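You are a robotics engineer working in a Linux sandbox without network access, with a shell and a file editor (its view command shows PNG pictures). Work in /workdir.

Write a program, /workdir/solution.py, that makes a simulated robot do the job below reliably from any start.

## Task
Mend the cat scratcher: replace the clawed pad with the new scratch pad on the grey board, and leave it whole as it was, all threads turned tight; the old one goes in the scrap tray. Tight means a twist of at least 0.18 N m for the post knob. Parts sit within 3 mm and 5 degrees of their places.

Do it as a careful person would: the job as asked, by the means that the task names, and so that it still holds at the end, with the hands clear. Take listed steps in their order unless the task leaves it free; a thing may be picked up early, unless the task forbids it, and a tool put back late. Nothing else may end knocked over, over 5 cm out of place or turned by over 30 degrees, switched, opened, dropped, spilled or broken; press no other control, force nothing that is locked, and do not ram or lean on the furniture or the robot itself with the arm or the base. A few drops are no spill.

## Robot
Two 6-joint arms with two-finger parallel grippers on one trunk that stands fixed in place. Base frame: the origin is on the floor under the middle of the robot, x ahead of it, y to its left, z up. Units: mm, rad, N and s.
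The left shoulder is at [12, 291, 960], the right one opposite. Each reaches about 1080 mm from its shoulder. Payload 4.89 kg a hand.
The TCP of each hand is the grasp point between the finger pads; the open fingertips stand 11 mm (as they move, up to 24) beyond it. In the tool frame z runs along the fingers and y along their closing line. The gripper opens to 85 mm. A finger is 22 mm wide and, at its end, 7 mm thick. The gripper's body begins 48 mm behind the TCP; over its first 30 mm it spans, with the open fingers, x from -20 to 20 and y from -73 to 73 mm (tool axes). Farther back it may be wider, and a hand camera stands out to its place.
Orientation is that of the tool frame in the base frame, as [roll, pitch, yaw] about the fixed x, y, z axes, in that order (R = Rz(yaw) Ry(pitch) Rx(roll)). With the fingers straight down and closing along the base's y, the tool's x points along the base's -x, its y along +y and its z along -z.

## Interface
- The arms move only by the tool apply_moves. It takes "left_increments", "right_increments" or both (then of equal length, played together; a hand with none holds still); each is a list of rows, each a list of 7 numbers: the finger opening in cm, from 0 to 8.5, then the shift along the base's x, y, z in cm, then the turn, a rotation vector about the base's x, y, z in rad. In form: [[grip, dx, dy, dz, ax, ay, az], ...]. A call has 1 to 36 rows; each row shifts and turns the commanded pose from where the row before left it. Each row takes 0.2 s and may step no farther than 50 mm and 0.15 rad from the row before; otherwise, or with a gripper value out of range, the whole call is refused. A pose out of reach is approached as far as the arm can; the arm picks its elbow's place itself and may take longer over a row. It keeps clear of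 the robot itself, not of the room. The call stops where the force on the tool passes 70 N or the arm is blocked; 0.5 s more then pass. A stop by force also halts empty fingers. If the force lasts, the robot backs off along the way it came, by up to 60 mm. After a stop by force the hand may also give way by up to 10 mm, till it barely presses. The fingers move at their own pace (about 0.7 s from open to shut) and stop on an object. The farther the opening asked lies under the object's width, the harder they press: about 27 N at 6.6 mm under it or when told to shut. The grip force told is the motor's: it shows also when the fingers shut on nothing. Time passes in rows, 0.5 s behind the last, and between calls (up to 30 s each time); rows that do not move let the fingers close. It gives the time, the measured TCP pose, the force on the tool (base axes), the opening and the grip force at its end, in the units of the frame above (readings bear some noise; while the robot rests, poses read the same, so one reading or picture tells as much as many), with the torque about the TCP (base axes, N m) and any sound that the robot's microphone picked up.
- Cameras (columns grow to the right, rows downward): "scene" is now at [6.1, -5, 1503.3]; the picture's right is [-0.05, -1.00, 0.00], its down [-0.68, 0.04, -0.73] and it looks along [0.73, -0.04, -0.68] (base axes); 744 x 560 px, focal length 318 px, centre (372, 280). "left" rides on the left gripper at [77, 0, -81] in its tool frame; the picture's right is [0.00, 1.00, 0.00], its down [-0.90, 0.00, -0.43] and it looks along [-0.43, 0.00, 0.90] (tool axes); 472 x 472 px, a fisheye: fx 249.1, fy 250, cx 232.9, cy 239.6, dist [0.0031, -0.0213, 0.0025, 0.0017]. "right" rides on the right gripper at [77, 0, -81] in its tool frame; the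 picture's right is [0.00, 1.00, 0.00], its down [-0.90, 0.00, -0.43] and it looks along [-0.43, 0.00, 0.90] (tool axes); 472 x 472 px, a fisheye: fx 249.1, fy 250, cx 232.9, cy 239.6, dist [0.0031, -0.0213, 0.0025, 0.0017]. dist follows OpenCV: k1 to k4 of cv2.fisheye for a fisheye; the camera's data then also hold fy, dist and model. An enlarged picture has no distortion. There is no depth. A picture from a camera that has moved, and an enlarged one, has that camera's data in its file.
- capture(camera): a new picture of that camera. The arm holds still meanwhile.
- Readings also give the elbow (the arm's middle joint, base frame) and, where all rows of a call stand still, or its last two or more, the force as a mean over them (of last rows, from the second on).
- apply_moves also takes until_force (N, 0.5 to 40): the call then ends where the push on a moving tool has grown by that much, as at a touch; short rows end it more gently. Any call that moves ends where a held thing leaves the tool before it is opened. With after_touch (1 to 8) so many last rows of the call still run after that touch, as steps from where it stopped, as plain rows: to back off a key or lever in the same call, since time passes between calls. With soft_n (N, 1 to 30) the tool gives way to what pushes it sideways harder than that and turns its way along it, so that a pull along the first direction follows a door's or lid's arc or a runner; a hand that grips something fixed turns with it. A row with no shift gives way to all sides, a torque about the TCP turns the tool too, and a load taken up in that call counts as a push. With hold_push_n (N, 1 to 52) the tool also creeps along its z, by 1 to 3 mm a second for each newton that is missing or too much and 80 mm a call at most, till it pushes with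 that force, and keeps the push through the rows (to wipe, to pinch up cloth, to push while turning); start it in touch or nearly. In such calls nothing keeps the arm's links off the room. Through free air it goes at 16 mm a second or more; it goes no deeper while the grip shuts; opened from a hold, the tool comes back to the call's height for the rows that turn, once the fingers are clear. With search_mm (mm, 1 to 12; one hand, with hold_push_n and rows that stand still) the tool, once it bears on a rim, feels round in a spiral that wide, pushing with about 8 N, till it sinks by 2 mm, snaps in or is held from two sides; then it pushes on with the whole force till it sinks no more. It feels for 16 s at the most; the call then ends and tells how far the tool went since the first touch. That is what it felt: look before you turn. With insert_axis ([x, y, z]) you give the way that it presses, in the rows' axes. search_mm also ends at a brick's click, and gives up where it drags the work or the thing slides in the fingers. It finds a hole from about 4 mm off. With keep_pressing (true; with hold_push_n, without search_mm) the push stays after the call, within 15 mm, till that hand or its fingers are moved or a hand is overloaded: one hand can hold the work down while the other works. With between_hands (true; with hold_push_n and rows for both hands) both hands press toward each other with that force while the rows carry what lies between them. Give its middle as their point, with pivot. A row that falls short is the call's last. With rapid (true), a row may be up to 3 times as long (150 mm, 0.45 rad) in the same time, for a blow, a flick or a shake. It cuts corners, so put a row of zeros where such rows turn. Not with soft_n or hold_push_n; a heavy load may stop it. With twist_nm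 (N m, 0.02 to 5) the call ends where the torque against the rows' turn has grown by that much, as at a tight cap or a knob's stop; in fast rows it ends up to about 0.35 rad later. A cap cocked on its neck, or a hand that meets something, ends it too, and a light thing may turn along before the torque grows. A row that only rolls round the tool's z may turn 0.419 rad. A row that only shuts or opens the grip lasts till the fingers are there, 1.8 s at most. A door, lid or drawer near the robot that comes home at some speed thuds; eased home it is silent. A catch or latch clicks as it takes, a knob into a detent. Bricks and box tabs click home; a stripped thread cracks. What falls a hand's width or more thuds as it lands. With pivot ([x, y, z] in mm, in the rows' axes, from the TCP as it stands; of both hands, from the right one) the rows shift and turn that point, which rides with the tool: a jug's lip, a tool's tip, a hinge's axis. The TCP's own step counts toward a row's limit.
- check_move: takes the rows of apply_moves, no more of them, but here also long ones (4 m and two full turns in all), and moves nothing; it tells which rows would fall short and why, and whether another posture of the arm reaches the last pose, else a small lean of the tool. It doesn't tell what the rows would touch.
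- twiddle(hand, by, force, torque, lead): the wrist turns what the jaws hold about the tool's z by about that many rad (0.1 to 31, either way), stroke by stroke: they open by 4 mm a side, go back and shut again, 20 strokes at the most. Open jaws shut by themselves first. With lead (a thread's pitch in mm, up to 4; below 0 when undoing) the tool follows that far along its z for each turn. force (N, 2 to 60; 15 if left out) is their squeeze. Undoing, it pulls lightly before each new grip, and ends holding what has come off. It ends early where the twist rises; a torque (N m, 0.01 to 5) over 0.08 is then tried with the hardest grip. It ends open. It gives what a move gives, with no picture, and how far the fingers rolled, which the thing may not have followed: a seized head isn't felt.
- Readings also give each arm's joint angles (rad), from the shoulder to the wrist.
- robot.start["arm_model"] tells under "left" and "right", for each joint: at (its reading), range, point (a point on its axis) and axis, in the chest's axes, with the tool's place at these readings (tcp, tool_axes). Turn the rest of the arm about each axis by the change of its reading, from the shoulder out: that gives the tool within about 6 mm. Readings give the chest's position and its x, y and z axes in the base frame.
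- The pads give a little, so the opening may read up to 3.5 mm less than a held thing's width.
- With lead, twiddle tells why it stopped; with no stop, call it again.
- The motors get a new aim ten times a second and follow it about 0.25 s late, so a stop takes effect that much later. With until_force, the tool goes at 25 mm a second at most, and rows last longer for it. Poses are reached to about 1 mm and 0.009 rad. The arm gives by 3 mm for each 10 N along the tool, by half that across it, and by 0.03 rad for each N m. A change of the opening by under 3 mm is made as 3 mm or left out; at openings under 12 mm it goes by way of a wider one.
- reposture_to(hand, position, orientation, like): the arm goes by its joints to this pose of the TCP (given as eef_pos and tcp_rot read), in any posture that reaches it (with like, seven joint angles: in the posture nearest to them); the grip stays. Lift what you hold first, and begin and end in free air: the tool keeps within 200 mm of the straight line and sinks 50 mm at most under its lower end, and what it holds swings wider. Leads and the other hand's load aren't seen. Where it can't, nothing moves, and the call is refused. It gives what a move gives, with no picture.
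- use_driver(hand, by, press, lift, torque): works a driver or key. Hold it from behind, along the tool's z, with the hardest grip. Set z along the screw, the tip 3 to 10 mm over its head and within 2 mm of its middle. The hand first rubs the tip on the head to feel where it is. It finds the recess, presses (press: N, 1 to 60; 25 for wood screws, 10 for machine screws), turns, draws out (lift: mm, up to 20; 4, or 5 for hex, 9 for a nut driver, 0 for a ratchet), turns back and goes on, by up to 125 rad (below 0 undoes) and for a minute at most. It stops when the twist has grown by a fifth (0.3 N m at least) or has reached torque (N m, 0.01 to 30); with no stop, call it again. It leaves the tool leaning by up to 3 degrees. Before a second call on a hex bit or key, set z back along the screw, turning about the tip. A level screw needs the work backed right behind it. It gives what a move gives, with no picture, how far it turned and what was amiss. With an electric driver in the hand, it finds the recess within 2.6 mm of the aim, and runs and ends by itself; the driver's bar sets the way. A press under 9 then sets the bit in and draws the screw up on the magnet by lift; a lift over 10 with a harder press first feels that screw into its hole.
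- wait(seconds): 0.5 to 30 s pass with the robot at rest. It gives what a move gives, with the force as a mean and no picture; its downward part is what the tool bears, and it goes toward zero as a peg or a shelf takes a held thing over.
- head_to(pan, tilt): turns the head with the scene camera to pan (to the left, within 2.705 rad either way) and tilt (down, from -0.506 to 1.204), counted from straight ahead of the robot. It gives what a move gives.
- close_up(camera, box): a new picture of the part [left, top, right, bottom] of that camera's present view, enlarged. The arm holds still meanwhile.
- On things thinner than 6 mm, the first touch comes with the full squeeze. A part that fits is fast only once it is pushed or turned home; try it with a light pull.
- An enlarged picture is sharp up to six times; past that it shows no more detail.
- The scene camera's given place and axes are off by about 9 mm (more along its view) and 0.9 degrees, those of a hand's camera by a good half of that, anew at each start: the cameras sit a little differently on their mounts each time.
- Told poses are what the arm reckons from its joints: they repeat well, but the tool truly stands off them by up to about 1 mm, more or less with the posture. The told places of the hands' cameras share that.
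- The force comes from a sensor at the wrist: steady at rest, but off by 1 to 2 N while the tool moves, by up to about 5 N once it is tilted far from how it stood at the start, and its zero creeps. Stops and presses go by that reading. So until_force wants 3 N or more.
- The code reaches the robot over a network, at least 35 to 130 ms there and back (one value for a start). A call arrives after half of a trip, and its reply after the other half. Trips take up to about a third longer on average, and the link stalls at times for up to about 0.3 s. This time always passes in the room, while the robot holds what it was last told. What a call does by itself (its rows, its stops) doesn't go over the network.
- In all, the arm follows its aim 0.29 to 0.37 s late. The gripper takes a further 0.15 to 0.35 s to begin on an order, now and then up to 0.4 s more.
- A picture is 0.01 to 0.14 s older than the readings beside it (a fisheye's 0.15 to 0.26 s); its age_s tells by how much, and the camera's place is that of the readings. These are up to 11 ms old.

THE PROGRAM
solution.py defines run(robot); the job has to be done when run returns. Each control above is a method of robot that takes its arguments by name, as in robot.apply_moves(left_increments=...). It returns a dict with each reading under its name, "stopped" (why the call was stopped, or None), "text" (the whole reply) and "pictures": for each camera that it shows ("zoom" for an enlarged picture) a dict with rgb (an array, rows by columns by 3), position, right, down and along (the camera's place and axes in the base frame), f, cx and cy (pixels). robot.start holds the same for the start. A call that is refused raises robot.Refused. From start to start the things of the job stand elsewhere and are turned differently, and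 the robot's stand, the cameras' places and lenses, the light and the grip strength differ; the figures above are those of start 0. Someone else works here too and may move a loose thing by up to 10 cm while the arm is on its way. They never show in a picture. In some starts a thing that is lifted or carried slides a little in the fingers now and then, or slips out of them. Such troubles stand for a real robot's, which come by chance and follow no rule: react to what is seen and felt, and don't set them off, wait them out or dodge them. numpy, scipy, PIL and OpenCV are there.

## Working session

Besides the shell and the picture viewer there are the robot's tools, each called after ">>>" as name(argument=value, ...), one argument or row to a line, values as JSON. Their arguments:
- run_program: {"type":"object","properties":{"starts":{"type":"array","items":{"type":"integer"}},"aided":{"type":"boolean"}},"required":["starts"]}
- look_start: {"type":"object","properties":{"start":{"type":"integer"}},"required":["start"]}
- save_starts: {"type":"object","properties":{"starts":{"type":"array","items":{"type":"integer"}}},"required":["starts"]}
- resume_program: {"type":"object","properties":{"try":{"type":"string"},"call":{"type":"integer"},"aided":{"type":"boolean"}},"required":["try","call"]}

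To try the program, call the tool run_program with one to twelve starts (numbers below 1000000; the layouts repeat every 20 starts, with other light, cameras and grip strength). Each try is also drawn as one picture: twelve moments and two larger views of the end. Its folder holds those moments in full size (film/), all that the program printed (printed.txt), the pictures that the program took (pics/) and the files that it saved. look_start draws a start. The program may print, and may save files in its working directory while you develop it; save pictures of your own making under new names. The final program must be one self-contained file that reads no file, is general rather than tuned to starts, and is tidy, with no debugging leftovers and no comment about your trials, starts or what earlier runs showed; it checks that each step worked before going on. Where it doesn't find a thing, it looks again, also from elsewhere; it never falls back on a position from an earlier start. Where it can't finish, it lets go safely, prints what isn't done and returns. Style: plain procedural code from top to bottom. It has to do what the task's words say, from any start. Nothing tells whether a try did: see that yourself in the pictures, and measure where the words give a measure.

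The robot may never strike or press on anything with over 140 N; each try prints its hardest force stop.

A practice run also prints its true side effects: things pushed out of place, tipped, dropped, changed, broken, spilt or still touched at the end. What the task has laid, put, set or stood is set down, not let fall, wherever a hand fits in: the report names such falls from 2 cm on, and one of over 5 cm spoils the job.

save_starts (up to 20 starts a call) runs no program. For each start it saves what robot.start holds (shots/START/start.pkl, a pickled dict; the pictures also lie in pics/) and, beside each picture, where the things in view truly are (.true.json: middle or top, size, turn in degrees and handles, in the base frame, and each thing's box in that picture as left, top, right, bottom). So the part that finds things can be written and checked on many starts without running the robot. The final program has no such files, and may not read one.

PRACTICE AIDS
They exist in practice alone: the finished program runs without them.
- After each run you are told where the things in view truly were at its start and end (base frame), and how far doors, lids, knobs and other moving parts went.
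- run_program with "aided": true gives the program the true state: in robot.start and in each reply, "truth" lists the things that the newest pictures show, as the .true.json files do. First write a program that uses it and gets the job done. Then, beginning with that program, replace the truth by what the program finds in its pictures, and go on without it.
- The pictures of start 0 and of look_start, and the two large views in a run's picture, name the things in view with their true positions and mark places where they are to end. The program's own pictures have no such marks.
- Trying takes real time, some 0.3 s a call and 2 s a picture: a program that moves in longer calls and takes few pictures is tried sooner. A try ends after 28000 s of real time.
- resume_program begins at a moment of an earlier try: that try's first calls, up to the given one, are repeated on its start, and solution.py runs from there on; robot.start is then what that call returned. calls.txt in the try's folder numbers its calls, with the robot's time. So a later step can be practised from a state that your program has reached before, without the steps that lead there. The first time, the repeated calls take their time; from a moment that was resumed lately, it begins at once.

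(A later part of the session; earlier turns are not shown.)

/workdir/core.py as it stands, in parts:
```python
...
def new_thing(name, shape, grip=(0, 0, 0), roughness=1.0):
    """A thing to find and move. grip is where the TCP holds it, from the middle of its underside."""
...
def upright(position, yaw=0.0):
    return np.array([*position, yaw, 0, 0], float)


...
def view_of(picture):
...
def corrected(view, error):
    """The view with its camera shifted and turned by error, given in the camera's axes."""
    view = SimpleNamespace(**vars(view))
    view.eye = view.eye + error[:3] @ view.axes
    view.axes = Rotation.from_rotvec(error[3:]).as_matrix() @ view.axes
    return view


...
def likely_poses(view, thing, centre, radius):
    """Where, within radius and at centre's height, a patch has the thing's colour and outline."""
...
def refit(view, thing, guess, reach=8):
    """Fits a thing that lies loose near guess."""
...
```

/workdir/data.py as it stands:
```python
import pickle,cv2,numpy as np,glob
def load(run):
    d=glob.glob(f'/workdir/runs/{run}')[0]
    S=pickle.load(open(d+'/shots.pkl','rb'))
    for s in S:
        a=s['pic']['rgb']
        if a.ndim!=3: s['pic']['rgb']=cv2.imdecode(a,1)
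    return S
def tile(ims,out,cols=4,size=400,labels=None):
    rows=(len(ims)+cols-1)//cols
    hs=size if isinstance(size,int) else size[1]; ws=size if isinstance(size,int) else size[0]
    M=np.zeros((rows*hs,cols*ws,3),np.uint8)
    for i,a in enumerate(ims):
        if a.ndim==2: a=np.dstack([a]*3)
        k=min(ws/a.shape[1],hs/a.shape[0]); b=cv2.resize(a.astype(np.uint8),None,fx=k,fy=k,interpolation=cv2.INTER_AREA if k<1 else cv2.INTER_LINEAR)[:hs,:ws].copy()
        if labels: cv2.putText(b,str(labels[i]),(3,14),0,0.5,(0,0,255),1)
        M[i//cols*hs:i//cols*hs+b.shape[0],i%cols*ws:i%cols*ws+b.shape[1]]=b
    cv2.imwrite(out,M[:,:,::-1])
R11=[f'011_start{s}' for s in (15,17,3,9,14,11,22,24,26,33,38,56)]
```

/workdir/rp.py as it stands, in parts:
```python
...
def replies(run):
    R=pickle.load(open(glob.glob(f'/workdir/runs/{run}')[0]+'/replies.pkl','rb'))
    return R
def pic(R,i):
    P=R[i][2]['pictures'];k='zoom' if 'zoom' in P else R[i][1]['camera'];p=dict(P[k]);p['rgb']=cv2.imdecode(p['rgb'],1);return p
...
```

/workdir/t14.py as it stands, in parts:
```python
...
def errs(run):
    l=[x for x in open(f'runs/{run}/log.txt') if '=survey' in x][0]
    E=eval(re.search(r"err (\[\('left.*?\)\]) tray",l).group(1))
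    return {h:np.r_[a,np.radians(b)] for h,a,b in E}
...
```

```bash
cd /workdir; sed -n 420,800p core.py
```

```text
        box = [int(v) for v in (*(centre - size), *(centre + size))]
        picture = job.robot.close_up(camera=camera, box=box)["pictures"]["zoom"]
    return corrected(view_of(picture), job.error[camera])


# ---------------------------------------------------------------- finding things

def sight_cap(hand):
    """Sights the knob from several sides. Returns the views, each with the seat as it showed it."""
    job.opening[hand] = 85
    yaw = easy_yaw(hand, job.post)
    fly(hand, within_reach(hand, job.post + about_z(yaw).apply([-40, 0, 140])), about_z(yaw))
    seat = spot_cap(look(hand))
    if seat is None:
        raise Retry("the knob is not in the hand camera's view")
    sightings = []
    for shift, roll in [(None, 0), (70, 0), (-70, 0), (0, -2.2), (0, 2.2), (0, 0)]:
        if shift is not None:
            move(hand, within_reach(hand, seat + about_z(yaw).apply([0, shift, 75])), about_z(yaw + roll))
        view = look(hand, seat + 10 * UP, 60)
        seen = spot_cap(view)
        if seen is not None:
            sightings.append((view, seen))
    return sightings


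def solve_camera(sightings, height, height_error):
    """The camera's mounting error and the seat's place that make the sightings agree.
    A sighting that will not agree, as when a finger hides part of the knob, is left out."""
    def misses(x):
        rows = [x[:3] / 20, x[3:6] / 0.03, [0.3 * (x[8] - height) / height_error]]
        for view, seat in sightings:
            true = corrected(view, x[:6])
            seen = view.axes @ (seat - view.eye)
            miss = true.axes @ (x[6:] - true.eye) - seen
            rows.append(miss - 0.6 * seen * (miss @ seen) / (seen @ seen))
        return np.concatenate(rows)

    sightings = list(sightings)
    while len(sightings) >= 4:
        result = least_squares(misses, np.r_[np.zeros(6), sightings[-1][1]])
        left = np.linalg.norm(result.fun[7:].reshape(-1, 3), axis=1)
        if left.max() < 1.5:
            return result.x[:6], result.x[6:]
        sightings.pop(np.argmax(left))
    raise Retry("the sightings of the knob disagree")


def survey():
    """Finds the scratcher, sets the cameras right on its knob and maps the table."""
    job.error = {camera: np.zeros(6) for camera in job.whole}
    for hand in SIDE:
        go_home(hand)
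    for pan, tilt in [(0, 0.75), (0.3, 0.6), (-0.3, 0.6), (0, 1.0)]:
        job.reading = job.robot.head_to(pan=pan, tilt=tilt)
        scene = look("scene")
        seat = spot_cap(scene)
        seat = None if seat is None else spot_cap(look("scene", seat, 90))
        if seat is not None:
            break
    else:
        raise Retry("the scratcher is not in view")
    job.post, job.clear = seat, seat[2] + 90
    other, main = sorted(SIDE, key=lambda hand: spare_reach(hand, seat))
    sightings = {hand: sight_cap(hand) for hand in (other, main)}

    # The pictures leave the height open, so the shut fingers feel for the knob's top.
    post = solve_camera(sightings[main], seat[2], 20)[1]
    touch = post + (job.knob.height + SHUT_FINGERTIPS) * UP
    move(main, touch + 25 * UP)
    set_fingers(main, 0)
    if not move(main, touch - 25 * UP, step=1.5, until_force=4):
        raise Retry("the fingers did not meet the knob")
    height = hand_pose(main)[0][2] - job.knob.height - SHUT_FINGERTIPS
    job.clear, job.table = height + 64, height - SEAT_HEIGHT
    move_to_height(main, job.clear + 5)
    for hand in (other, main):
        job.error[hand], job.post = solve_camera(sightings[hand], height, 0.3)
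    job.main = main
    job.error["scene"][:3] = scene.axes @ (job.post - seat)
    scene = corrected(scene, job.error["scene"])
    map_bare_table(scene)
    for thing in (job.tray, job.new):
        seek(scene, thing, job.post, 600)


def refit(view, thing, guess, reach=8):
    """Fits a thing that lies loose near guess."""
    lean = 0.1 if thing.shape is PAD_SHAPE else 0.01
    pose, support = fit(view, thing.shape, guess, [15, 15, 5, 0.15 * (not thing.is_round), lean, lean],
                        reach, thing.roughness)
    if thing.roughness > 1:  # A rough outline tells the thing's distance badly.
        pose = fit(view, thing.shape, np.r_[pose[:2], guess[2], pose[3], 0, 0],
                   [15, 15, 0.2, 0.15, 0, 0], reach, thing.roughness)[0]
    return pose, support


def seek(view, thing, centre, radius):
    """Looks for a loose thing in a view, and notes the best match, the nearer to where it was the better."""
    others = [t for t in job.things if t is not thing and t.shape is thing.shape and t.pose is not None]
    matches = []
    for rank, guess in enumerate(likely_poses(view, thing, np.r_[centre[:2], job.table + 3], radius)):
        pose, support = refit(view, thing, guess, 12)
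        lies_free = -15 < pose[2] - job.table < 45 and apart(pose, job.post) > 70
        near = max(spare_reach(hand, pose[:3] + 120 * UP) for hand in SIDE) > -35
        if support > 0.72 and lies_free and near and all(apart(pose, other.pose) > 30 for other in others):
            strayed = 0 if thing.pose is None else apart(pose, thing.pose)
            matches.append((pose, support - 0.02 * rank - strayed / 2000))
    if matches:
        thing.pose, thing.on_post = best_fit(matches)[0], False
    return bool(matches)


def locate(thing):
    """Looks for a loose thing: where it was last, then with the head, then all round the scratcher."""
    ring = [job.post + about_z(angle).apply([250, 0, 0]) for angle in (2, -2, 1, -1, 3.1)]
    for spot in ([] if thing.pose is None else [thing.pose]) + [None] + ring:
        if spot is None:
            go_home(job.hand)
            found = (seek(look("scene"), thing, job.post, 600)
                     and seek(look("scene", thing.pose[:3], 200), thing, thing.pose, 50))
        else:
            above = np.r_[spot[:2], job.clear]
            hand = max(SIDE, key=lambda h: min(spare_reach(h, above), 0) + (h == job.hand))
            job.opening[hand] = 85
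            fly(hand, within_reach(hand, above), about_z(easy_yaw(hand, above)))
            found = seek(look(hand), thing, spot, 300)
        if found:
            return
    raise GiveUp(f"the {thing.name} is nowhere to be seen")


def sight_stud(hand):
    """Notes where the bare stud stands. Returns whether it was seen near where it was."""
    view = look(hand, job.post + 7 * UP, 30)
    guesses = [job.post + [x, y, 0] for x in (0, -6, 6) for y in (0, -6, 6)]
    pose, support = best_fit([fit(view, STUD_SHAPE, upright(guess), [5, 5, 0, 0, 0, 0], 3) for guess in guesses])
    if support > 0.55:
        job.post = pose[:3]
    return support > 0.55


def find_post(hand):
    """Finds the stud again from above when the scratcher has been moved."""
    base = new_thing("base", [(solid([(BASE_RADIUS, 0), (BASE_RADIUS, 30)]), "tan")], roughness=4)
    base.radius, base.half = BASE_RADIUS, np.zeros(2)
    for side in (140, -140, 0):
        yaw = easy_yaw(hand, job.post)
        fly(hand, within_reach(hand, job.post + about_z(yaw).apply([40, side, 120])), about_z(yaw))
        view, before = look(hand), job.post
        for guess in likely_poses(view, base, np.r_[before[:2], job.table], 160)[:2]:
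            job.post = np.r_[fit(view, base.shape, guess, [20, 20, 0, 0, 0, 0], 25, 4)[0][:2], before[2]]
            if sight_stud(hand):
                return
        job.post = before
    raise GiveUp("the post is nowhere to be seen")


def fit_on_post(view, thing, height, yaws):
    """Fits a thing that sits on the post at that height, from each of the yaws."""
    leeway = [0.5, 0.5, 0, 0.3, 0, 0] if not thing.is_round else [2, 2, 2, 0, 0, 0]
    return best_fit([fit(view, thing.shape[:1], upright([*job.post[:2], height], yaw), leeway, 9,
                         1.5 * thing.roughness) for yaw in yaws])


def study_post(hand, thing):
    """Looks whether a thing is uppermost on the post, and notes its pose if so. Returns the view."""
    job.opening[hand] = 85
    for _ in range(3):
        yaw = easy_yaw(hand, job.post) if thing.pose is None else grip_yaw(hand, thing, thing.pose)[0]
        above = np.r_[job.post[:2], job.clear] + about_z(yaw).apply(thing.grip * [1, 0, 0])
        fly(hand, within_reach(hand, above), about_z(yaw))
        if thing is not job.knob and not sight_stud(hand):
            find_post(hand)
            continue
        view = look(hand)
        pose, support = fit_on_post(view, thing, thing.seat, [0] if thing.is_round else np.arange(12) * np.pi / 12)
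        thing.on_post = support > 0.45
        if not thing.on_post:
            return view
        thing.pose = pose
        if thing.is_round or abs(wrap(pose[3] - yaw, np.pi)) < 0.1:
            return view
    raise Retry(f"the {thing.name} could not be seen squarely")


def yaw_beneath(view, pad):
    """The yaw of the pad that crosses under this one."""
    rough = new_thing("pad", PAD_SHAPE, roughness=3)
    return fit_on_post(view, rough, pad.seat - pad.height, pad.pose[3] + np.radians([60, 75, 90, 105, 120]))[0][3]


# ---------------------------------------------------------------- moving things

def room_at(points, but):
    """Level distance of points from the scratcher's base and from the loose things but one."""
    gaps = [gap_to(points, t, t.pose) for t in job.things if t is not but and t.pose is not None and not t.on_post]
    return np.min([apart(points, job.post) - BASE_RADIUS] + gaps, axis=0)


def grip_yaw(hand, thing, pose):
    """The best yaw for a hand that holds a thing at pose, and the reach it then has to spare."""
    middle = easy_yaw(hand, pose)
    yaws = middle + (np.linspace(-2.6, 2.6, 21) if thing.is_round else wrap(pose[3] - middle + np.array([0, np.pi])))
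    options = []
    for yaw in yaws[np.abs(yaws - middle) < ROLL_RANGE - 0.1]:
        tcp = upright(pose[:3] + about_z(yaw).apply(thing.grip), yaw)
        on_post = apart(pose, job.post) < 15
        spare = spare_reach(hand, np.r_[tcp[:2], job.clear if on_post else tcp[2] + 100])
        merit = min(spare, 25) - 3 * abs(yaw - middle)
        if not on_post:
            fingers = placed([[0, side * (thing.radius + 15), 0] for side in (-1, 1)], tcp)
            camera_and_body = placed([[-90, 0, 0], [0, 60, 0], [0, -60, 0]], tcp)
            merit += min(room_at(fingers, thing).min(), 20) + min(apart(camera_and_body, job.post).min(), 115)
        options.append((merit, yaw, spare))
    return max(options)[1:]


def reaches(hand, thing, pose):
    return grip_yaw(hand, thing, pose)[1] > 8


def choose_spot(thing, hands):
    """A bare spot beside or before the scratcher, for a thing that all these hands must reach; else None."""
    room = np.minimum(job.room, room_at(job.grid, thing) - FINGER_ROOM)
    for pose in job.kept_free:
        room = np.minimum(room, gap_to(job.grid, job.new, pose) - FINGER_ROOM)
    usable = job.grid[..., 0] < job.post[0] + 70
    for hand in hands:
        stretch = apart(job.grid, shoulder(hand))
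        usable &= (stretch > 450) & (stretch < spare_reach(hand, np.r_[shoulder(hand)[:2], job.clear]) - 10)
    options = []
    for yaw in [0] if thing.is_round else np.arange(12) * np.pi / 12:
        shifts = [np.rint(about_z(yaw).apply([k * thing.half[0] / 4, 0, 0])[:2]).astype(int) for k in (-1, 0, 1)]
        margin = np.min([np.roll(room, shift, (0, 1)) for shift in shifts], axis=0) - thing.radius
        merit = np.where(usable & (margin > 2), np.minimum(margin, 25) - apart(job.grid, job.post) / 25, -np.inf)
        cell = np.unravel_index(np.argmax(merit), merit.shape)
        options.append((upright(job.grid[cell], yaw), merit[cell]))
    spot, merit = best_fit(options)
    return None if np.isinf(merit) else spot


def take(hand, thing):
    """Grips a thing and lifts it clear."""
    for _ in range(4):
        before = thing.pose
        if thing.on_post:
            study_post(hand, thing)
            seen = thing.on_post
        else:
            yaw = grip_yaw(hand, thing, before)[0]
            job.opening[hand] = 85
            fly(hand, before[:3] + about_z(yaw).apply(thing.grip) + 85 * UP, about_z(yaw))
            seen = seek(look(hand), thing, before, 130)
        if not seen or not reaches(hand, thing, thing.pose):
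            raise Retry(f"the {thing.name} is not where it was")
        if apart(before, thing.pose) < 8 and (thing.is_round or abs(wrap(before[3] - thing.pose[3], np.pi)) < 0.1):
            break
    else:
        raise Retry(f"the {thing.name} does not keep its place")

    if thing.on_post or not thing.is_round:
        yaw = grip_yaw(hand, thing, thing.pose)[0]
    turn = about_z(yaw)
    end = np.sign(np.cos(yaw - thing.pose[3]))
    grip_point = placed(thing.grip * [end, 1, 1], thing.pose)
    job.opening[hand] = 2 * thing.radius + 20
    settle_at(hand, np.r_[grip_point[:2], max(grip_point[2] + 45, hand_pose(hand)[0][2] * thing.on_post)], turn)
    blocked = move_to_height(hand, grip_point[2], step=5, until_force=6)
    move(hand, hand_pose(hand)[0] + 3 * UP if blocked else grip_point, turn)
    pose, support = fit(look(hand), thing.shape[:1], thing.pose, [5, 5, 2, 0.1 * (not thing.is_round), 0, 0],
                        6, 1.5 * thing.roughness)
    if blocked or support < 0.45 or apart(pose, thing.pose) > 4:
        raise Retry(f"the fingers did not get round the {thing.name}")
    thing.pose[3] = pose[3]
    set_fingers(hand, 2 * thing.radius - 14)
    job.held = thing
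    if thing.on_post and move_to_height(hand, job.clear, step=4, until_force=5):
        move_to_height(hand, grip_point[2], step=4, until_force=5)
        let_go(hand)
        raise Retry(f"the {thing.name} sticks on the post")
    move_to_height(hand, max(grip_point[2] + 50, hand_pose(hand)[0][2]), step=15)


def pose_in_hand(hand):
    """The pose of the held thing in the hand's own axes; it may have slid since it was gripped."""
    thing = job.held
    position, turn = hand_pose(hand)
    view = look(hand, position - 10 * UP, 48) if thing.is_round else look(hand)
    view.eye, view.axes = turn.inv().apply(view.eye - position), turn.inv().apply(view.axes)

    def behind_fingers(points):
        return (np.abs(points[:, 0]) < 13) & (np.abs(points[:, 1]) > thing.radius - 9)

    # The fingers hide the knob's sides, so its outline does not tell its pitch.
    leeway = [8, 1, 3, 0.03 * (not thing.is_round), 0, 0.1 * (thing is not job.knob)]
    for guesses in ([(0, 0)], [(x, pitch) for x in (-10, 0, 10) for pitch in (-0.25, 0, 0.25)]):
        pose, support = best_fit([
            fit(view, thing.shape, [*Rotation.from_rotvec([0, pitch, 0]).apply([x, 0, 0] - thing.grip), 0, 0, pitch],
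                leeway, 8, thing.roughness, behind_fingers) for x, pitch in guesses])
        if support > 0.65:
            break
    return pose if support > 0.4 else upright(-thing.grip)


def hand_pose_for(goal, yaw, in_hand):
    """The pose of a hand that brings the thing it holds upright to the goal."""
    turn = about_z(yaw) * turn_of(in_hand).inv()
    return goal[:3] - turn.apply(in_hand[:3]), turn


def let_go(hand):
    opening, job.held = 2 * job.held.radius + 18, None
    set_fingers(hand, opening)


def lower_onto(hand, goal, yaw):
    """Sets the held thing down from just over the goal. Returns whether it came to rest there."""
    thing = job.held
    position, turn = hand_pose_for(goal, yaw, pose_in_hand(hand))
    above = np.r_[position[:2], hand_pose(hand)[0][2]]
    move(hand, above, turn)
    touched = move(hand, position - 12 * UP, step=3, until_force=4)
    if not touched or hand_pose(hand)[0][2] > position[2] + 8:
        move(hand, above)
        return False
    let_go(hand)
    thing.pose, thing.on_post = upright(goal[:3], yaw), False
    job.opening[hand] = 2 * thing.radius + 18
    move_to_height(hand, position[2] + 85, step=20)
    if not seek(look(hand), thing, goal, 60):
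        raise Retry(f"the {thing.name} is not where it was put")
    return True


def park(hand, spot=None):
    """Sets the held thing down on a bare spot of the table."""
    thing = job.held
    for _ in range(3):
        spot = choose_spot(thing, [hand]) if spot is None else spot
        if spot is None:
            break
        yaw = grip_yaw(hand, thing, spot)[0]
        fly(hand, spot[:3] + about_z(yaw).apply(thing.grip) + 35 * UP, about_z(yaw))
        if lower_onto(hand, spot, yaw):
            return
        job.kept_free.append(spot)
        spot = None
    raise GiveUp(f"the {thing.name} cannot be set down")


def scrap(hand):
    """Lays the held pad in the scrap tray."""
    pad, tray = job.held, job.tray
    for side in (1, -1, 1, -1):
        yaw = grip_yaw(hand, pad, tray.pose)[0]
        aside = about_z(yaw).apply([0, 190, 0])
        aside *= side * np.sign(aside[:2] @ (job.post - tray.pose[:3])[:2])
        fly(hand, within_reach(hand, np.r_[tray.pose[:2], job.clear] + aside), about_z(yaw))
        if not seek(look(hand), tray, tray.pose, 160):
            continue
        goal = upright([*tray.pose[:2], job.table + 4], tray.pose[3])
        yaw = grip_yaw(hand, pad, goal)[0]
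        fly(hand, goal[:3] + about_z(yaw).apply(pad.grip) + 55 * UP, about_z(yaw))
        pose, support = refit(look(hand), tray, tray.pose)
        if support > 0.4 and apart(pose, goal) < 10 and lower_onto(hand, goal, yaw):
            if not seek(look(hand), tray, goal, 60) or apart(tray.pose, pad.pose) > 25:
                raise Retry("the clawed pad does not lie in the tray")
            return
    park(hand)
    locate(tray)
    raise Retry("the tray is not where it was")


def put_on_post(hand):
    """Lowers the held thing over the post onto its seat and checks how it sits."""
    thing = job.held
    for _ in range(4):
        yaw = grip_yaw(hand, thing, upright(job.post, thing.yaw))[0]
        above = np.r_[job.post[:2], job.clear] + about_z(yaw).apply(thing.grip * [1, 0, 0])
        sides = [above + about_z(yaw).apply([0, side * (55 if thing.is_round else 80), 0]) for side in (-1, 1)]
```

```bash
cd /workdir; sed -n 800,1200p core.py; cat dev.py; cat mk.sh lg.sh rp.py
```

```text
        sides = [above + about_z(yaw).apply([0, side * (55 if thing.is_round else 80), 0]) for side in (-1, 1)]
        fly(hand, within_reach(hand, max(sides, key=lambda side: spare_reach(hand, side))), about_z(yaw))
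        if not sight_stud(hand):
            find_post(hand)
            continue
        position, turn = hand_pose_for(np.r_[job.post[:2], thing.seat], yaw, pose_in_hand(hand))
        move(hand, np.r_[position[:2], job.clear], turn)
        position, turn = hand_pose_for(np.r_[job.post[:2], thing.seat], yaw, pose_in_hand(hand))
        settle_at(hand, position + (job.post[2] + 22 - thing.seat) * UP, turn)
        move_to_height(hand, position[2] - 6, step=2 if thing is job.knob else 3, until_force=7)
        if hand_pose(hand)[0][2] > position[2] + 3.5:
            play(hand, still(5), hold_push_n=8, search_mm=4)
            move_to_height(hand, position[2] - 6, step=2, until_force=3)
        if hand_pose(hand)[0][2] < position[2] + 3.5:
            break
        move_to_height(hand, job.clear, step=8)
    else:
        park(hand)
        raise Retry(f"the {thing.name} does not go onto the post")
    let_go(hand)
    thing.pose, thing.on_post = upright([*job.post[:2], thing.seat], yaw), True
    move_to_height(hand, job.clear, step=20)
    view = study_post(hand, thing)
    if not thing.on_post:
        raise Retry(f"the {thing.name} is not on the post")
    if not thing.is_round:
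        follow_scratcher(yaw_beneath(view, thing) - thing.beneath)
        if abs(wrap(thing.pose[3] - thing.yaw, np.pi)) > np.radians(2):
            raise Retry(f"the {thing.name} sits askew")


def follow_scratcher(turned):
    """Turns the pads' places along with the scratcher if that has been shifted since they were noted."""
    if apart(job.post, job.noted_post) > 8:
        for pad in job.things:
            if pad.shape is PAD_SHAPE:
                pad.yaw, pad.beneath = pad.yaw + turned, pad.beneath + turned
    job.noted_post = job.post


def find_again(thing):
    """Finds a thing whose place is in doubt: on the post if it was near there, else loose."""
    if job.held:
        park(job.hand)
        return
    if hand_pose(job.hand)[0][2] < job.clear - 3:
        move(job.hand, within_reach(job.hand, np.r_[hand_pose(job.hand)[0][:2], job.clear]), step=20)
    here = hand_pose(job.hand)[0]
    if thing.on_post or apart(here, job.post) < 60:
        study_post(job.main, thing)
    if not thing.on_post:
        locate(thing)


def deliver(thing, put, goal=None):
    """Takes a thing and has put set it down. If no hand reaches both it and the goal, it changes
    hands by way of the table. Whatever goes wrong, the thing is found again and taken anew."""
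    for attempt in range(7):
        try:
            if attempt or thing.pose is None:
                find_again(thing)
            for _ in range(2):
                hands = [h for h in sorted(SIDE, key=lambda h: h != job.main) if reaches(h, thing, thing.pose)]
                direct = [h for h in hands if goal is None or reaches(h, thing, goal())]
                if not hands:
                    raise GiveUp(f"the {thing.name} is out of reach")
                take((direct or hands)[0], thing)
                if direct:
                    put(direct[0])
                    return
                job.kept_free = []
                park(hands[0], choose_spot(thing, SIDE))
        except Retry as trouble:
            print(f"Trying again: {trouble}.")
    raise GiveUp(f"the {thing.name} could not be moved")


def fit_back(thing):
    deliver(thing, put_on_post, lambda: upright(job.post, thing.yaw))


# ---------------------------------------------------------------- the knob

def straddle_knob(hand, yaw):
    """Brings the open fingers round the knob on its stud. Returns how far it stands over its seat."""
    knob = job.knob
    for _ in range(4):
        job.opening[hand] = 2 * knob.radius + 20
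        grip_point = knob.pose[:3] + knob.grip
        if np.linalg.norm(hand_pose(hand)[0] - grip_point) > 6:
            fly(hand, np.r_[grip_point[:2], job.clear], about_z(easy_yaw(hand, job.post)))
            if move(hand, grip_point, step=5, until_force=6):
                move_to_height(hand, job.clear)
        roll_to(hand, yaw)
        pose, support = fit(look(hand, knob.pose[:3] + 15 * UP, 42), knob.shape, knob.pose, [4, 4, 2, 0, 0, 0], 5)
        if support > 0.6 and np.linalg.norm(hand_pose(hand)[0] - pose[:3] - knob.grip) < 6:
            knob.pose, job.post = pose, np.r_[pose[:2], job.post[2]]
            if apart(hand_pose(hand)[0], pose) > 0.4 or abs(hand_pose(hand)[0][2] - grip_point[2]) > 1.5:
                settle_at(hand, pose[:3] + knob.grip, about_z(yaw))
            return pose[2] - job.post[2]
        job.opening[hand] = 85
        fly(hand, within_reach(hand, job.post + 130 * UP), about_z(easy_yaw(hand, job.post)))
        seat = spot_cap(look(hand))
        if seat is not None:
            knob.pose[:2] = seat[:2]
            job.post = np.r_[seat[:2], job.post[2]]
    raise GiveUp("the knob is not to be seen on the post")


def grip_knob(hand):
    """Shuts the fingers on the knob and bears down a little, which keeps the base from creeping."""
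    set_fingers(hand, 2 * job.knob.radius - 14)
    if job.reading[hand + "_grip_width"] < 2 * job.knob.radius - 7:
        raise Retry("the fingers missed the knob")
    play(hand, [(-PRESS * UP, 0 * UP)])


def turn_knob(hand, angle, step, **options):
    """Turns the gripped knob along its thread; above zero undoes it."""
    count = int(abs(angle) / step) + 1
    return play(hand, [(UP * THREAD_PITCH * angle / count / (2 * np.pi), UP * angle / count)] * count, **options)


def release_knob(hand):
    set_fingers(hand, 2 * job.knob.radius + 20)


def unscrew_knob():
    """Undoes the knob stroke by stroke till a light pull brings it off, and parks it."""
    hand, knob = job.main, job.knob
    knob.pose, knob.on_post = upright(job.post), True
    for stroke in range(16):
        start = easy_yaw(hand, job.post) - ROLL_RANGE
        rise = straddle_knob(hand, start)
        grip_knob(hand)
        if stroke == 0:
            job.seated = rise
        turn_knob(hand, 0.6, 0.4 if stroke else 0.1)
        turn_knob(hand, 2 * ROLL_RANGE - 0.6, 0.4)
        if rise - job.seated > THREAD_LENGTH - 1.5:
            play(hand, [(PRESS * UP, 0 * UP)] + still(1))
            height = hand_pose(hand)[0][2]
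            if not move_to_height(hand, height + 10, step=1, until_force=3):
                break
            move_to_height(hand, height)
        release_knob(hand)
        knob.pose[2] += 1
    else:
        raise GiveUp("the knob does not come off its thread")
    job.held = knob
    try:
        move_to_height(hand, job.clear, step=10)
        park(hand)
    except Retry as trouble:
        print(f"Trying again: {trouble}.")
        find_again(knob)
        if knob.on_post:
            deliver(knob, park)


def screw_knob_down():
    """Runs the knob down its thread, slowly near the seat, till it bears."""
    hand, knob = job.main, job.knob
    for _ in range(20):
        gap = straddle_knob(hand, easy_yaw(hand, job.post) + ROLL_RANGE) - job.seated
        quick = np.clip((gap - 0.9) / THREAD_PITCH * 2 * np.pi, 0, 2 * ROLL_RANGE)
        grip_knob(hand)
        bears = quick > 0.1 and turn_knob(hand, -quick, 0.4, twist_nm=0.15)
        if not bears and quick < 2 * ROLL_RANGE - 0.1:
            bears = turn_knob(hand, quick - 2 * ROLL_RANGE, 0.1, twist_nm=0.12)
        release_knob(hand)
        knob.pose[2] -= 0.5 if bears else 1
        if bears and twist_tight(hand):
            return
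    raise GiveUp("the knob does not go tight")


def twist_tight(hand):
    """Tightens the knob in small steps, reading the twist at rest. Returns whether it is tight."""
    gap = straddle_knob(hand, easy_yaw(hand, job.post) + 1.0) - job.seated
    if gap > 2:
        return False
    zero = job.reading[hand + "_moment"][2]
    grip_knob(hand)
    twists = []
    for _ in range(40):
        play(hand, [(0 * UP, -0.04 * UP)] + still(1))
        twists.append(abs(job.reading[hand + "_moment"][2] - zero))
        firm = len(twists) > 1 and min(twists[-2:]) > TIGHT_TWIST
        slipping = len(twists) > 7 and np.mean(twists[-8:]) > 0.23 and np.mean(twists[-4:]) < np.mean(twists[-8:-4]) + 0.01
        if firm or slipping:
            break
    release_knob(hand)
    return firm or slipping


# ---------------------------------------------------------------- the job

def prepare(robot):
    vars(job).clear()
    job.robot, job.reading = robot, robot.start
    job.hand, job.held, job.clear, job.kept_free = "left", None, 0, []
    job.opening = {hand: 85 for hand in SIDE}
    job.whole = {camera: view_of(picture) for camera, picture in robot.start["pictures"].items()}
    job.mount = {}
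    for hand in SIDE:
        position, turn = hand_pose(hand)
        job.mount[hand] = turn.inv().apply(job.whole[hand].eye - position), turn.inv().apply(job.whole[hand].axes)
    job.knob = new_thing("post knob", KNOB_SHAPE, (0, 0, 26))
    job.collar = new_thing("collar", COLLAR_SHAPE, (0, 0, 24))
    job.tray = new_thing("scrap tray", TRAY_SHAPE, roughness=5)
    job.new = new_pad("new pad")
    job.things = [job.knob, job.collar, job.tray, job.new]


def with_retries(step, *arguments):
    for _ in range(3):
        try:
            return step(*arguments)
        except Retry as trouble:
            print(f"Trying again: {trouble}.")
            reason = str(trouble)
    raise GiveUp(reason)


def uncover_pad(height):
    """Studies the pad that is uppermost on the post, and notes its place."""
    pad = new_pad("pad")
    pad.seat = height
    for pad.roughness in (1, 4):
        view = study_post(job.main, pad)
        if pad.on_post:
            break
    else:
        raise Retry("no pad is to be seen on the post")
    clawed = is_clawed(view, pad.pose)
    pad.name, pad.roughness = ("clawed pad", 5) if clawed else ("good pad", 1)
    pad.beneath = yaw_beneath(view, pad)
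    return pad, clawed


def mend():
    knob, collar, tray, new = job.knob, job.collar, job.tray, job.new
    with_retries(survey)
    for thing in (tray, new):
        if thing.pose is None:
            locate(thing)
    knob.seat, collar.seat = job.post[2] + THREAD_LENGTH, job.post[2] - collar.height
    handover = choose_spot(new_pad("pad"), SIDE)
    if handover is not None and min(spare_reach(hand, np.r_[job.post[:2], job.clear]) for hand in SIDE) < 30:
        job.kept_free = [handover]

    with_retries(unscrew_knob)
    collar.pose, collar.on_post = upright([*job.post[:2], collar.seat]), True
    deliver(collar, park)
    good_pads = []
    for level in range(1, 5):
        pad, clawed = with_retries(uncover_pad, collar.seat - level * new.height)
        if good_pads:
            follow_scratcher(pad.pose[3] - good_pads[-1].beneath)
        job.noted_post, pad.yaw = job.post, pad.pose[3]
        job.things.append(pad)
        if clawed:
            break
        deliver(pad, park)
        good_pads.append(pad)
    else:
        raise GiveUp("no clawed pad was found")
    deliver(pad, scrap, lambda: tray.pose)
    job.to_do.pop(0)

    new.seat, new.yaw, new.beneath = pad.seat, pad.yaw, pad.beneath
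    fit_back(new)
    job.to_do.pop(0)
    for thing in good_pads[::-1] + [collar, knob]:
        fit_back(thing)
    job.to_do.pop(0)
    with_retries(screw_knob_down)
    job.to_do.pop(0)


def run(robot):
    prepare(robot)
    job.to_do = ["taking the clawed pad to the scrap tray", "fitting the new pad",
                 "putting the other parts back", "tightening the knob"]
    try:
        mend()
        print("The scratcher is mended.")
    except (GiveUp, Retry, robot.Refused) as trouble:
        print(f"Stopped: {trouble}. Not done: {', '.join(job.to_do)}.")
    try:
        if job.held:
            park(job.hand)
    except (GiveUp, Retry) as trouble:
        print(f"While setting the load down: {trouble}.")
    if not job.held:
        set_fingers(job.hand, max(job.opening[job.hand], 60))
        go_home(job.hand)


# ================================================================ development wrapper
import pickle, time, traceback, functools
REPLAY = None
LOG, REPLIES, DEPTH, TRUTH = [], [], [0], [[]]
def log(*a):
    LOG.append(f"[{len(REPLIES):3d} {job.reading['time'] if hasattr(job,'reading') else 0:6.1f}] " + "  " * DEPTH[0] + " ".join(str(x) for x in a))
def r1(v): return np.round(np.asarray(v, float), 1).tolist()
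def fmt(p): return None if p is None else f"{r1(p[:3])} {r1(np.degrees(p[3:]))}"
def pack(r):
    r = dict(r)
    r["pictures"] = {k: dict(p, rgb=cv2.imencode(".png", p["rgb"])[1]) for k, p in (r.get("pictures") or {}).items()}
    return r
def unpack(r):
    r = dict(r)
    r["pictures"] = {k: dict(p, rgb=cv2.imdecode(p["rgb"], 1)) for k, p in r["pictures"].items()}
    return r
class Proxy:
    def __init__(s, robot, old=None, upto=0):
        s.robot, s.old, s.upto = robot, old, upto
        s.start = unpack(old[0][2]) if old else robot.start
        s.Refused = robot.Refused
        REPLIES.append(("start", {}, pack(s.start)))
    def __getattr__(s, name):
        def call(**kw):
            n = len(REPLIES)
            if n <= s.upto:
                assert s.old[n][0] == name, (n, name, s.old[n][0])
                r = unpack(s.old[n][2])
            else:
                r = getattr(s.robot, name)(**kw)
            keep = pack(r if name in ("capture", "close_up") else dict(r, pictures={}))
            REPLIES.append((name, kw, keep))
            if r.get("truth"): TRUTH[0] = r["truth"]
            for l in r.get("text", "").split("\n"):
                if "heard" in l or "short" in l: log("TEXT", l[:200])
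            if name == "apply_moves":
                h = "left" if "left_increments" in kw else "right"
                o = {k: v for k, v in kw.items() if "incr" not in k}
                if o or r["stopped"]:
                    log("mv", h[0], o, "STOP " + r["stopped"][:60] if r["stopped"] else "", r[h + "_eef_pos"], "F", r[h + "_ft_force"], "Mz", r[h + "_moment"][2], "w", r[h + "_grip_width"])
            return r
        return call
def true_near(p, thing):
    key = {"post knob": "knob", "collar": "collar", "scrap tray": "scrap"}.get(thing.name, "pad")
    T = [t for t in TRUTH[0] if key in t["name"]]
    if not T or p is None: return ""
    c = p[:3] + (thing.height / 2 if key != "scrap" else 35) * UP
    t = min(T, key=lambda t: np.linalg.norm(np.array(t.get("centre", t.get("top"))) - c))
    return f"| err {r1(c - t.get('centre', t.get('top')))} yaw {'' if thing.is_round else round(np.degrees(wrap(p[3] - np.radians(t['yaw'] + 90 * (key == 'scrap')), np.pi)), 1)} tilt {t.get('tilt')} ({t['name']})"
def true_post():
    T = [t for t in TRUTH[0] if "base" in t["name"]]
    return f"| err {r1(job.post[:2] - T[0]['centre'][:2])} base yaw {T[0]['yaw']}" if T else ""
def short(a):
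    return a.name if isinstance(a, SimpleNamespace) and hasattr(a, "name") else a if isinstance(a, str) else r1(a) if isinstance(a, (float, np.ndarray)) else getattr(a, "__name__", "")
def trace(name, after=None, enter=True):
    f = globals()[name]
    @functools.wraps(f)
    def g(*a, **k):
        if enter: log(name, *[short(x) for x in a])
        DEPTH[0] += enter
        try:
            r = f(*a, **k)
        except Exception as e:
            log("!!", name, type(e).__name__, e); raise
        finally:
            DEPTH[0] -= enter
        if after: log("=" + name, after(r, *a))
        return r
    globals()[name] = g
def in_hand_log(r, hand):
    p, t = hand_pose(hand); w = np.r_[p + t.apply(r[:3]), (t * turn_of(r)).as_euler("xyz")[2], 0, 0]
    return f"{fmt(r)} support {LASTFIT[0]:.2f} {true_near(w, job.held)}"
LASTFIT = [0]
_best = best_fit
def best_fit(fits):
    r = _best(fits); LASTFIT[0] = r[1]; return r
_fit = fit
def fit(*a, **k):
    r = _fit(*a, **k); LASTFIT[:] = [r[1], r[0]]; return r
for n in ("deliver", "take", "park", "scrap", "put_on_post", "find_again", "locate", "find_post", "unscrew_knob", "screw_knob_down", "uncover_pad"): trace(n)
trace("survey", lambda r: f"post {r1(job.post)} {true_post()} main {job.main} err {[(h, r1(job.error[h][:3]), r1(np.degrees(job.error[h][3:]))) for h in SIDE]} tray {fmt(job.tray.pose)} new {fmt(job.new.pose)}")
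trace("seek", lambda r, v, t, *a: f"{r} {t.name} {fmt(t.pose)} merit {LASTFIT[0]:.2f} {true_near(t.pose, t)}", False)
trace("sight_stud", lambda r, h: f"{r} {r1(job.post)} support {LASTFIT[0]:.2f} {true_post()}", False)
trace("fit_on_post", lambda r, v, t, *a: f"{t.name} {fmt(r[0])} support {r[1]:.2f} {true_near(r[0], t)}", False)
trace("pose_in_hand", in_hand_log, False)
trace("straddle_knob", lambda r, *a: f"rise {r:.2f} support {LASTFIT[0]:.2f} {fmt(job.knob.pose)} {true_near(job.knob.pose, job.knob)} {true_post()}", False)
trace("is_clawed", lambda r, *a: r, False)
trace("twist_tight", lambda r, h: (r, [(x[2][h + "_moment"][2]) for x in REPLIES[-45:] if x[0] == "apply_moves" and len(x[1][h + "_increments"]) == 2 and abs(x[1][h + "_increments"][0][6] + 0.04) < 1e-6], true_post()))
trace("set_fingers", lambda r, h, o: f"{o} w {job.reading[h + '_grip_width']} gf {job.reading[h + '_gripper_force']} F {job.reading[h + '_ft_force']} at {job.reading[h + '_eef_pos']} lastfit {LASTFIT[0]:.2f} {fmt(LASTFIT[1])}", False)
_run = run
def run(robot):
    t0 = time.time()
    old = pickle.load(open(f"/workdir/runs/{REPLAY[0]}/replies.pkl", "rb")) if REPLAY else None
    try:
        _run(Proxy(robot, old, REPLAY[1] if REPLAY else 0))
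    except Exception:
        print(traceback.format_exc()[-1500:])
    finally:
        open("log.txt", "w").write("\n".join(LOG) + "\n")
        pickle.dump(REPLIES, open("replies.pkl", "wb"))
        print("calls", len(REPLIES) - 1, "sim", job.reading["time"], "real", round(time.time() - t0))
#!/bin/bash
# mk.sh [run call]
cat /workdir/core.py /workdir/dev.py > /workdir/solution.py
if [ -n "$1" ]; then sed -i "s/^REPLAY = None/REPLAY = ('$1', $2)/" /workdir/solution.py; fi
python -m pyflakes /workdir/core.py 2>/dev/null; python -c "import ast;ast.parse(open('/workdir/solution.py').read())"
#!/bin/bash
# lg.sh run from to
awk -v a=$2 -v b=$3 '{n=substr($0,2,3)+0; if(n>=a&&n<=b) print}' /workdir/runs/$1/log.txt | sed -E 's/\[0.0, 0.0, 0.0\]//g; s/stopped in row//; s/hand\): the force on the tool change//; s/yaw  tilt/tilt/; s/([0-9]\.[0-9]{2})[0-9]+/\1/g; s/ +/ /g' | cut -c1-${4:-210}
import pickle,cv2,numpy as np,glob
def replies(run):
    R=pickle.load(open(glob.glob(f'/workdir/runs/{run}')[0]+'/replies.pkl','rb'))
    return R
def pic(R,i):
    P=R[i][2]['pictures'];k='zoom' if 'zoom' in P else R[i][1]['camera'];p=dict(P[k]);p['rgb']=cv2.imdecode(p['rgb'],1);return p
if __name__=='__main__':
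    import sys
    from data import tile
    R=replies(sys.argv[1]);a,b=int(sys.argv[2]),int(sys.argv[3])
    I=[i for i in range(a,min(b+1,len(R))) if R[i][0] in('capture','close_up')]
    tile([pic(R,i)['rgb'] for i in I],'/workdir/v/a.png',min(len(I),4),400,I);print(I)
```

```bash
cd /workdir; ls runs | tail -30; ./lg.sh 014_start113 120 160 200; python rp.py 014_start113 128 150
```

```text
011_start24
011_start26
011_start3
011_start33
011_start38
011_start56
011_start9
012_start0
012_start1
012_start17
012_start5
013_start0
013_start1
013_start17
013_start5
014_start102
014_start103
014_start104
014_start106
014_start107
014_start108
014_start109
014_start110
014_start111
014_start112
014_start113
014_start5
015_start103
015_start106
015_start17
[120 222.6] =fit_on_post collar [773.7, 63.7, 918.4] support 0.89 | err [-0.3, -0.3, -1.6] tilt 0 (post collar)
[122 224.6] mv l {'until_force': 6} [774.0, 63.5, 943.0] F [0.5, 0.3, 0.6] Mz 0.02 w 72.4
[125 231.0] =set_fingers 37.95 w 52.0 gf 30.6 F [0.4, 0.3, 1.0] at [774.1, 63.4, 943.5] lastfit 0.96 [773.8, 63.4, 918.6] 
[126 231.0] mv l {'until_force': 5} [774.0, 63.3, 997.6] F [0.9, 0.2, -1.2] Mz -0.03 w 52.0
[127 236.0] park left
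[130 241.5] =pose_in_hand [-0.4, -0.3, -24.4] [0.0, 0.0, 0.1] support 1.00 | err [-0.6, 0.3, -1.5] tilt 0 (post collar)
[132 243.1] mv l {'until_force': 4} STOP 15 (left d [665.1, 420.2, 763.5] F [0.2, -0.4, 0.3] Mz -0.02 w 52.0
[134 249.4] =set_fingers 69.95 w 70.0 gf 0.1 F [0.2, -0.3, -0.2] at [665.1, 420.3, 763.5] lastfit 1.00 [-0.4, -0.3, -24.4] [0.0, 0.0, 0.1]
[136 251.6] =seek False collar [665.6, 420.0, 740.0] [12.7, 0.0, 0.0] merit 0.68 | err [0.6, -0.0, 0.0] tilt 0 (post collar)
[136 251.6] !! park Retry the collar is not where it was put
[136 251.6] find_again collar
[137 254.6] locate collar
[139 256.0] =seek True collar [663.6, 419.9, 740.2] [0.0, 0.2, 0.1] merit 1.00 | err [-1.4, -0.1, 0.2] tilt 0 (post collar)
[139 256.0] take left collar
[141 258.4] =seek False collar [663.6, 419.9, 740.2] [0.0, 0.2, 0.1] merit 0.13 | err [-1.4, -0.1, 0.2] tilt 0 (post collar)
[141 258.4] !! take Retry the collar is not where it was
[141 258.4] find_again collar
[142 261.5] locate collar
[144 262.9] =seek True collar [663.4, 420.0, 740.4] [0.0, 0.1, 0.1] merit 1.00 | err [-1.6, -0.0, 0.4] tilt 0 (post collar)
[144 262.9] take left collar
[146 265.3] =seek False collar [663.4, 420.0, 740.4] [0.0, 0.1, 0.1] merit 0.15 | err [-1.6, -0.0, 0.4] tilt 0 (post collar)
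[146 265.3] !! take Retry the collar is not where it was
[146 265.3] find_again collar
[147 268.4] locate collar
[149 269.9] =seek True collar [663.5, 419.9, 740.1] [0.0, 0.2, 0.1] merit 1.00 | err [-1.5, -0.1, 0.1] tilt 0 (post collar)
[149 269.9] take left collar
[151 272.3] =seek False collar [663.5, 419.9, 740.1] [0.0, 0.2, 0.1] merit 0.12 | err [-1.5, -0.1, 0.1] tilt 0 (post collar)
[151 272.3] !! take Retry the collar is not where it was
[151 272.3] find_again collar
[152 275.4] locate collar
[154 276.8] =seek True collar [663.4, 419.5, 740.2] [0.0, -0.0, 0.1] merit 1.00 | err [-1.6, -0.5, 0.2] tilt 0 (post collar)
[154 276.8] take left collar
[156 279.2] =seek False collar [663.4, 419.5, 740.2] [0.0, -0.0, 0.1] merit 0.14 | err [-1.6, -0.5, 0.2] tilt 0 (post collar)
[156 279.2] !! take Retry the collar is not where it was
[156 279.2] find_again collar
[157 282.3] locate collar
[159 283.8] =seek True collar [663.4, 419.7, 739.9] [0.0, 0.2, 0.1] merit 1.00 | err [-1.6, -0.3, -0.1] tilt 0 (post collar)
[159 283.8] take left collar
[129, 135, 138, 140, 143, 145, 148, 150]
```

View /workdir/v/a.png

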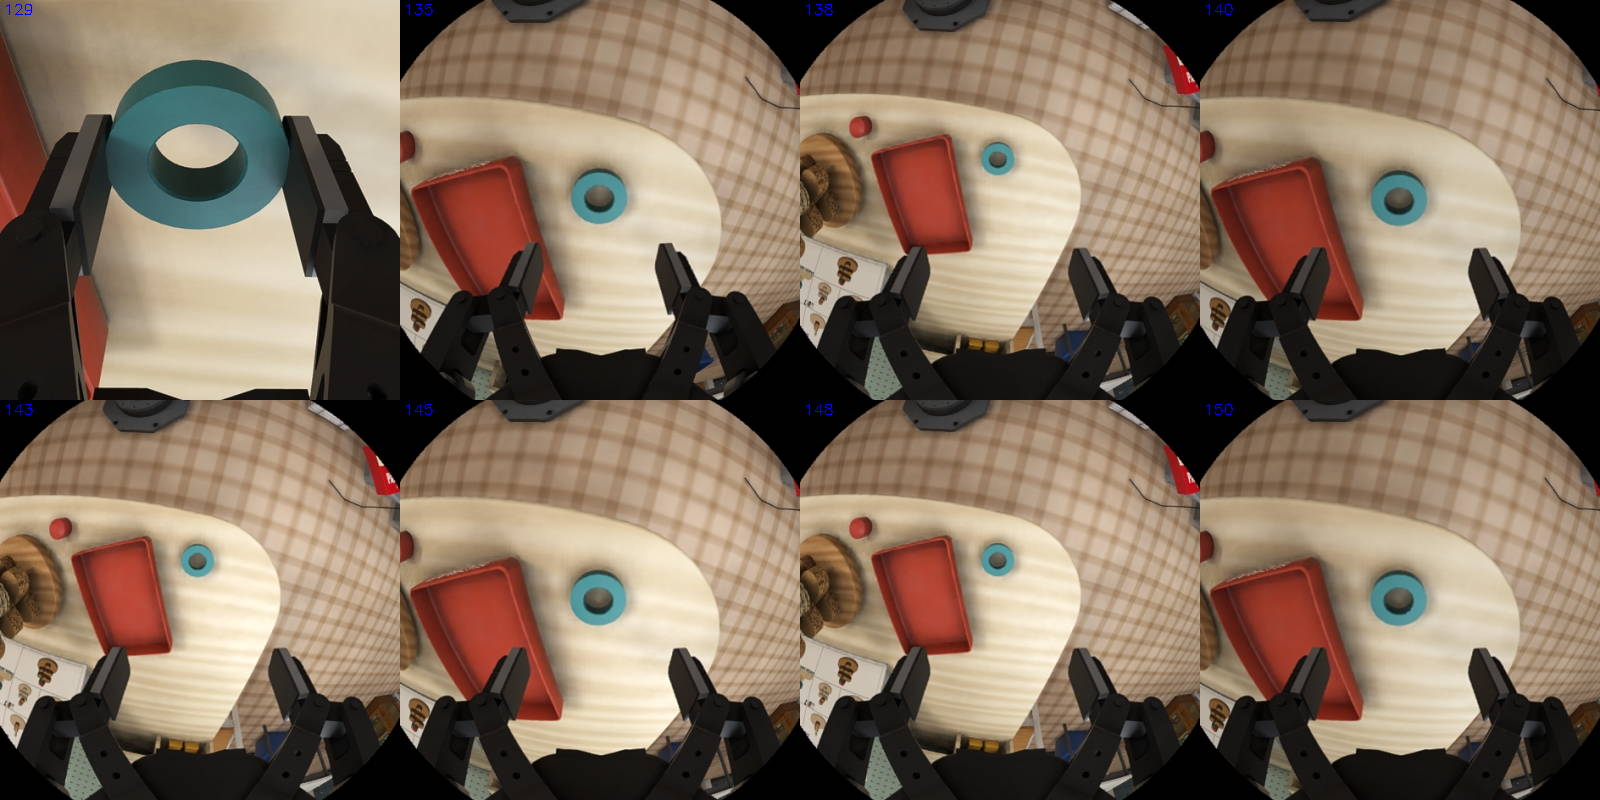

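```bash
cd /workdir; cat t14.py; cat > t15.py <<'E'
import numpy as np, core as C, cv2
from rp import *
from t14 import *
R=replies('014_start113'); E=errs('014_start113')
v=C.corrected(C.view_of(pic(R,140)),E['left'])
col=C.new_thing("collar", C.COLLAR_SHAPE, (0, 0, 24))
for g in C.likely_poses(v,col,np.array([663.6,419.9,743]),130):
    print(np.round(g,1), [np.round(x,2) for x in C.refit(v,col,g,12)])
print(C.refit(v,col,C.upright([664.5,420,740]),4))
print(v.eye)
E
python t15.py
```

```text
from rp import *
from core import *
from data import tile
import core as C, re
def errs(run):
    l=[x for x in open(f'runs/{run}/log.txt') if '=survey' in x][0]
    E=eval(re.search(r"err (\[\('left.*?\)\]) tray",l).group(1))
    return {h:np.r_[a,np.radians(b)] for h,a,b in E}
def draw(v,shape,pose,col=(0,255,0)):
    im=v.rgb.astype(np.uint8).copy()
    for cloud,_ in shape:
        for p in outline(v,cloud,np.array(pose,float))[1]: cv2.circle(im,tuple(int(x) for x in p*16),12,col,-1,cv2.LINE_AA,4)
    return im
if __name__=='__main__':
    ims=[]
    for run,i,j in [('013_start0',47,100),('013_start17',46,91)]:
        R=replies(run);E=errs(run)
        for k in(i,j):
            while R[k][0]!='close_up':k-=1
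            h=R[k][1]['camera'];v=corrected(view_of(pic(R,k)),E[h]);print(v.rgb.shape,v.focal)
            m=k
            while h+'_eef_pos' not in R[m][2]: m-=1
            p=np.array(R[m][2][h+'_eef_pos'])
            pose,s=fit(v,KNOB_SHAPE,upright(p-[0,0,26]),[4,4,2,0,0,0],5);print(pose[:3]-p,s)
            ims.append(draw(v,KNOB_SHAPE,pose))
    tile(ims,'v/a.png',2,700)
[663.6 419.9 743.    0.    0.    0. ] [array([ 6.7101e+02,  4.2118e+02,  7.2913e+02,  0.0000e+00, -1.0000e-02,
        2.0000e-02]), np.float64(0.65)]
[768.6 344.9 743.    0.    0.    0. ] [array([ 8.1303e+02,  3.2841e+02,  7.1920e+02,  0.0000e+00, -0.0000e+00,
       -1.0000e-02]), np.float64(0.4)]
[633.6 293.9 743.    0.    0.    0. ] [array([629.53, 294.17, 745.1 ,   0.  ,   0.  ,  -0.  ]), np.float64(0.13)]
(array([6.64692216e+02, 4.19605268e+02, 7.38761298e+02, 0.00000000e+00,
       3.74000924e-03, 3.37222123e-03]), np.float64(0.9916666666666667))
[583.93884 399.83918 928.40634]
```

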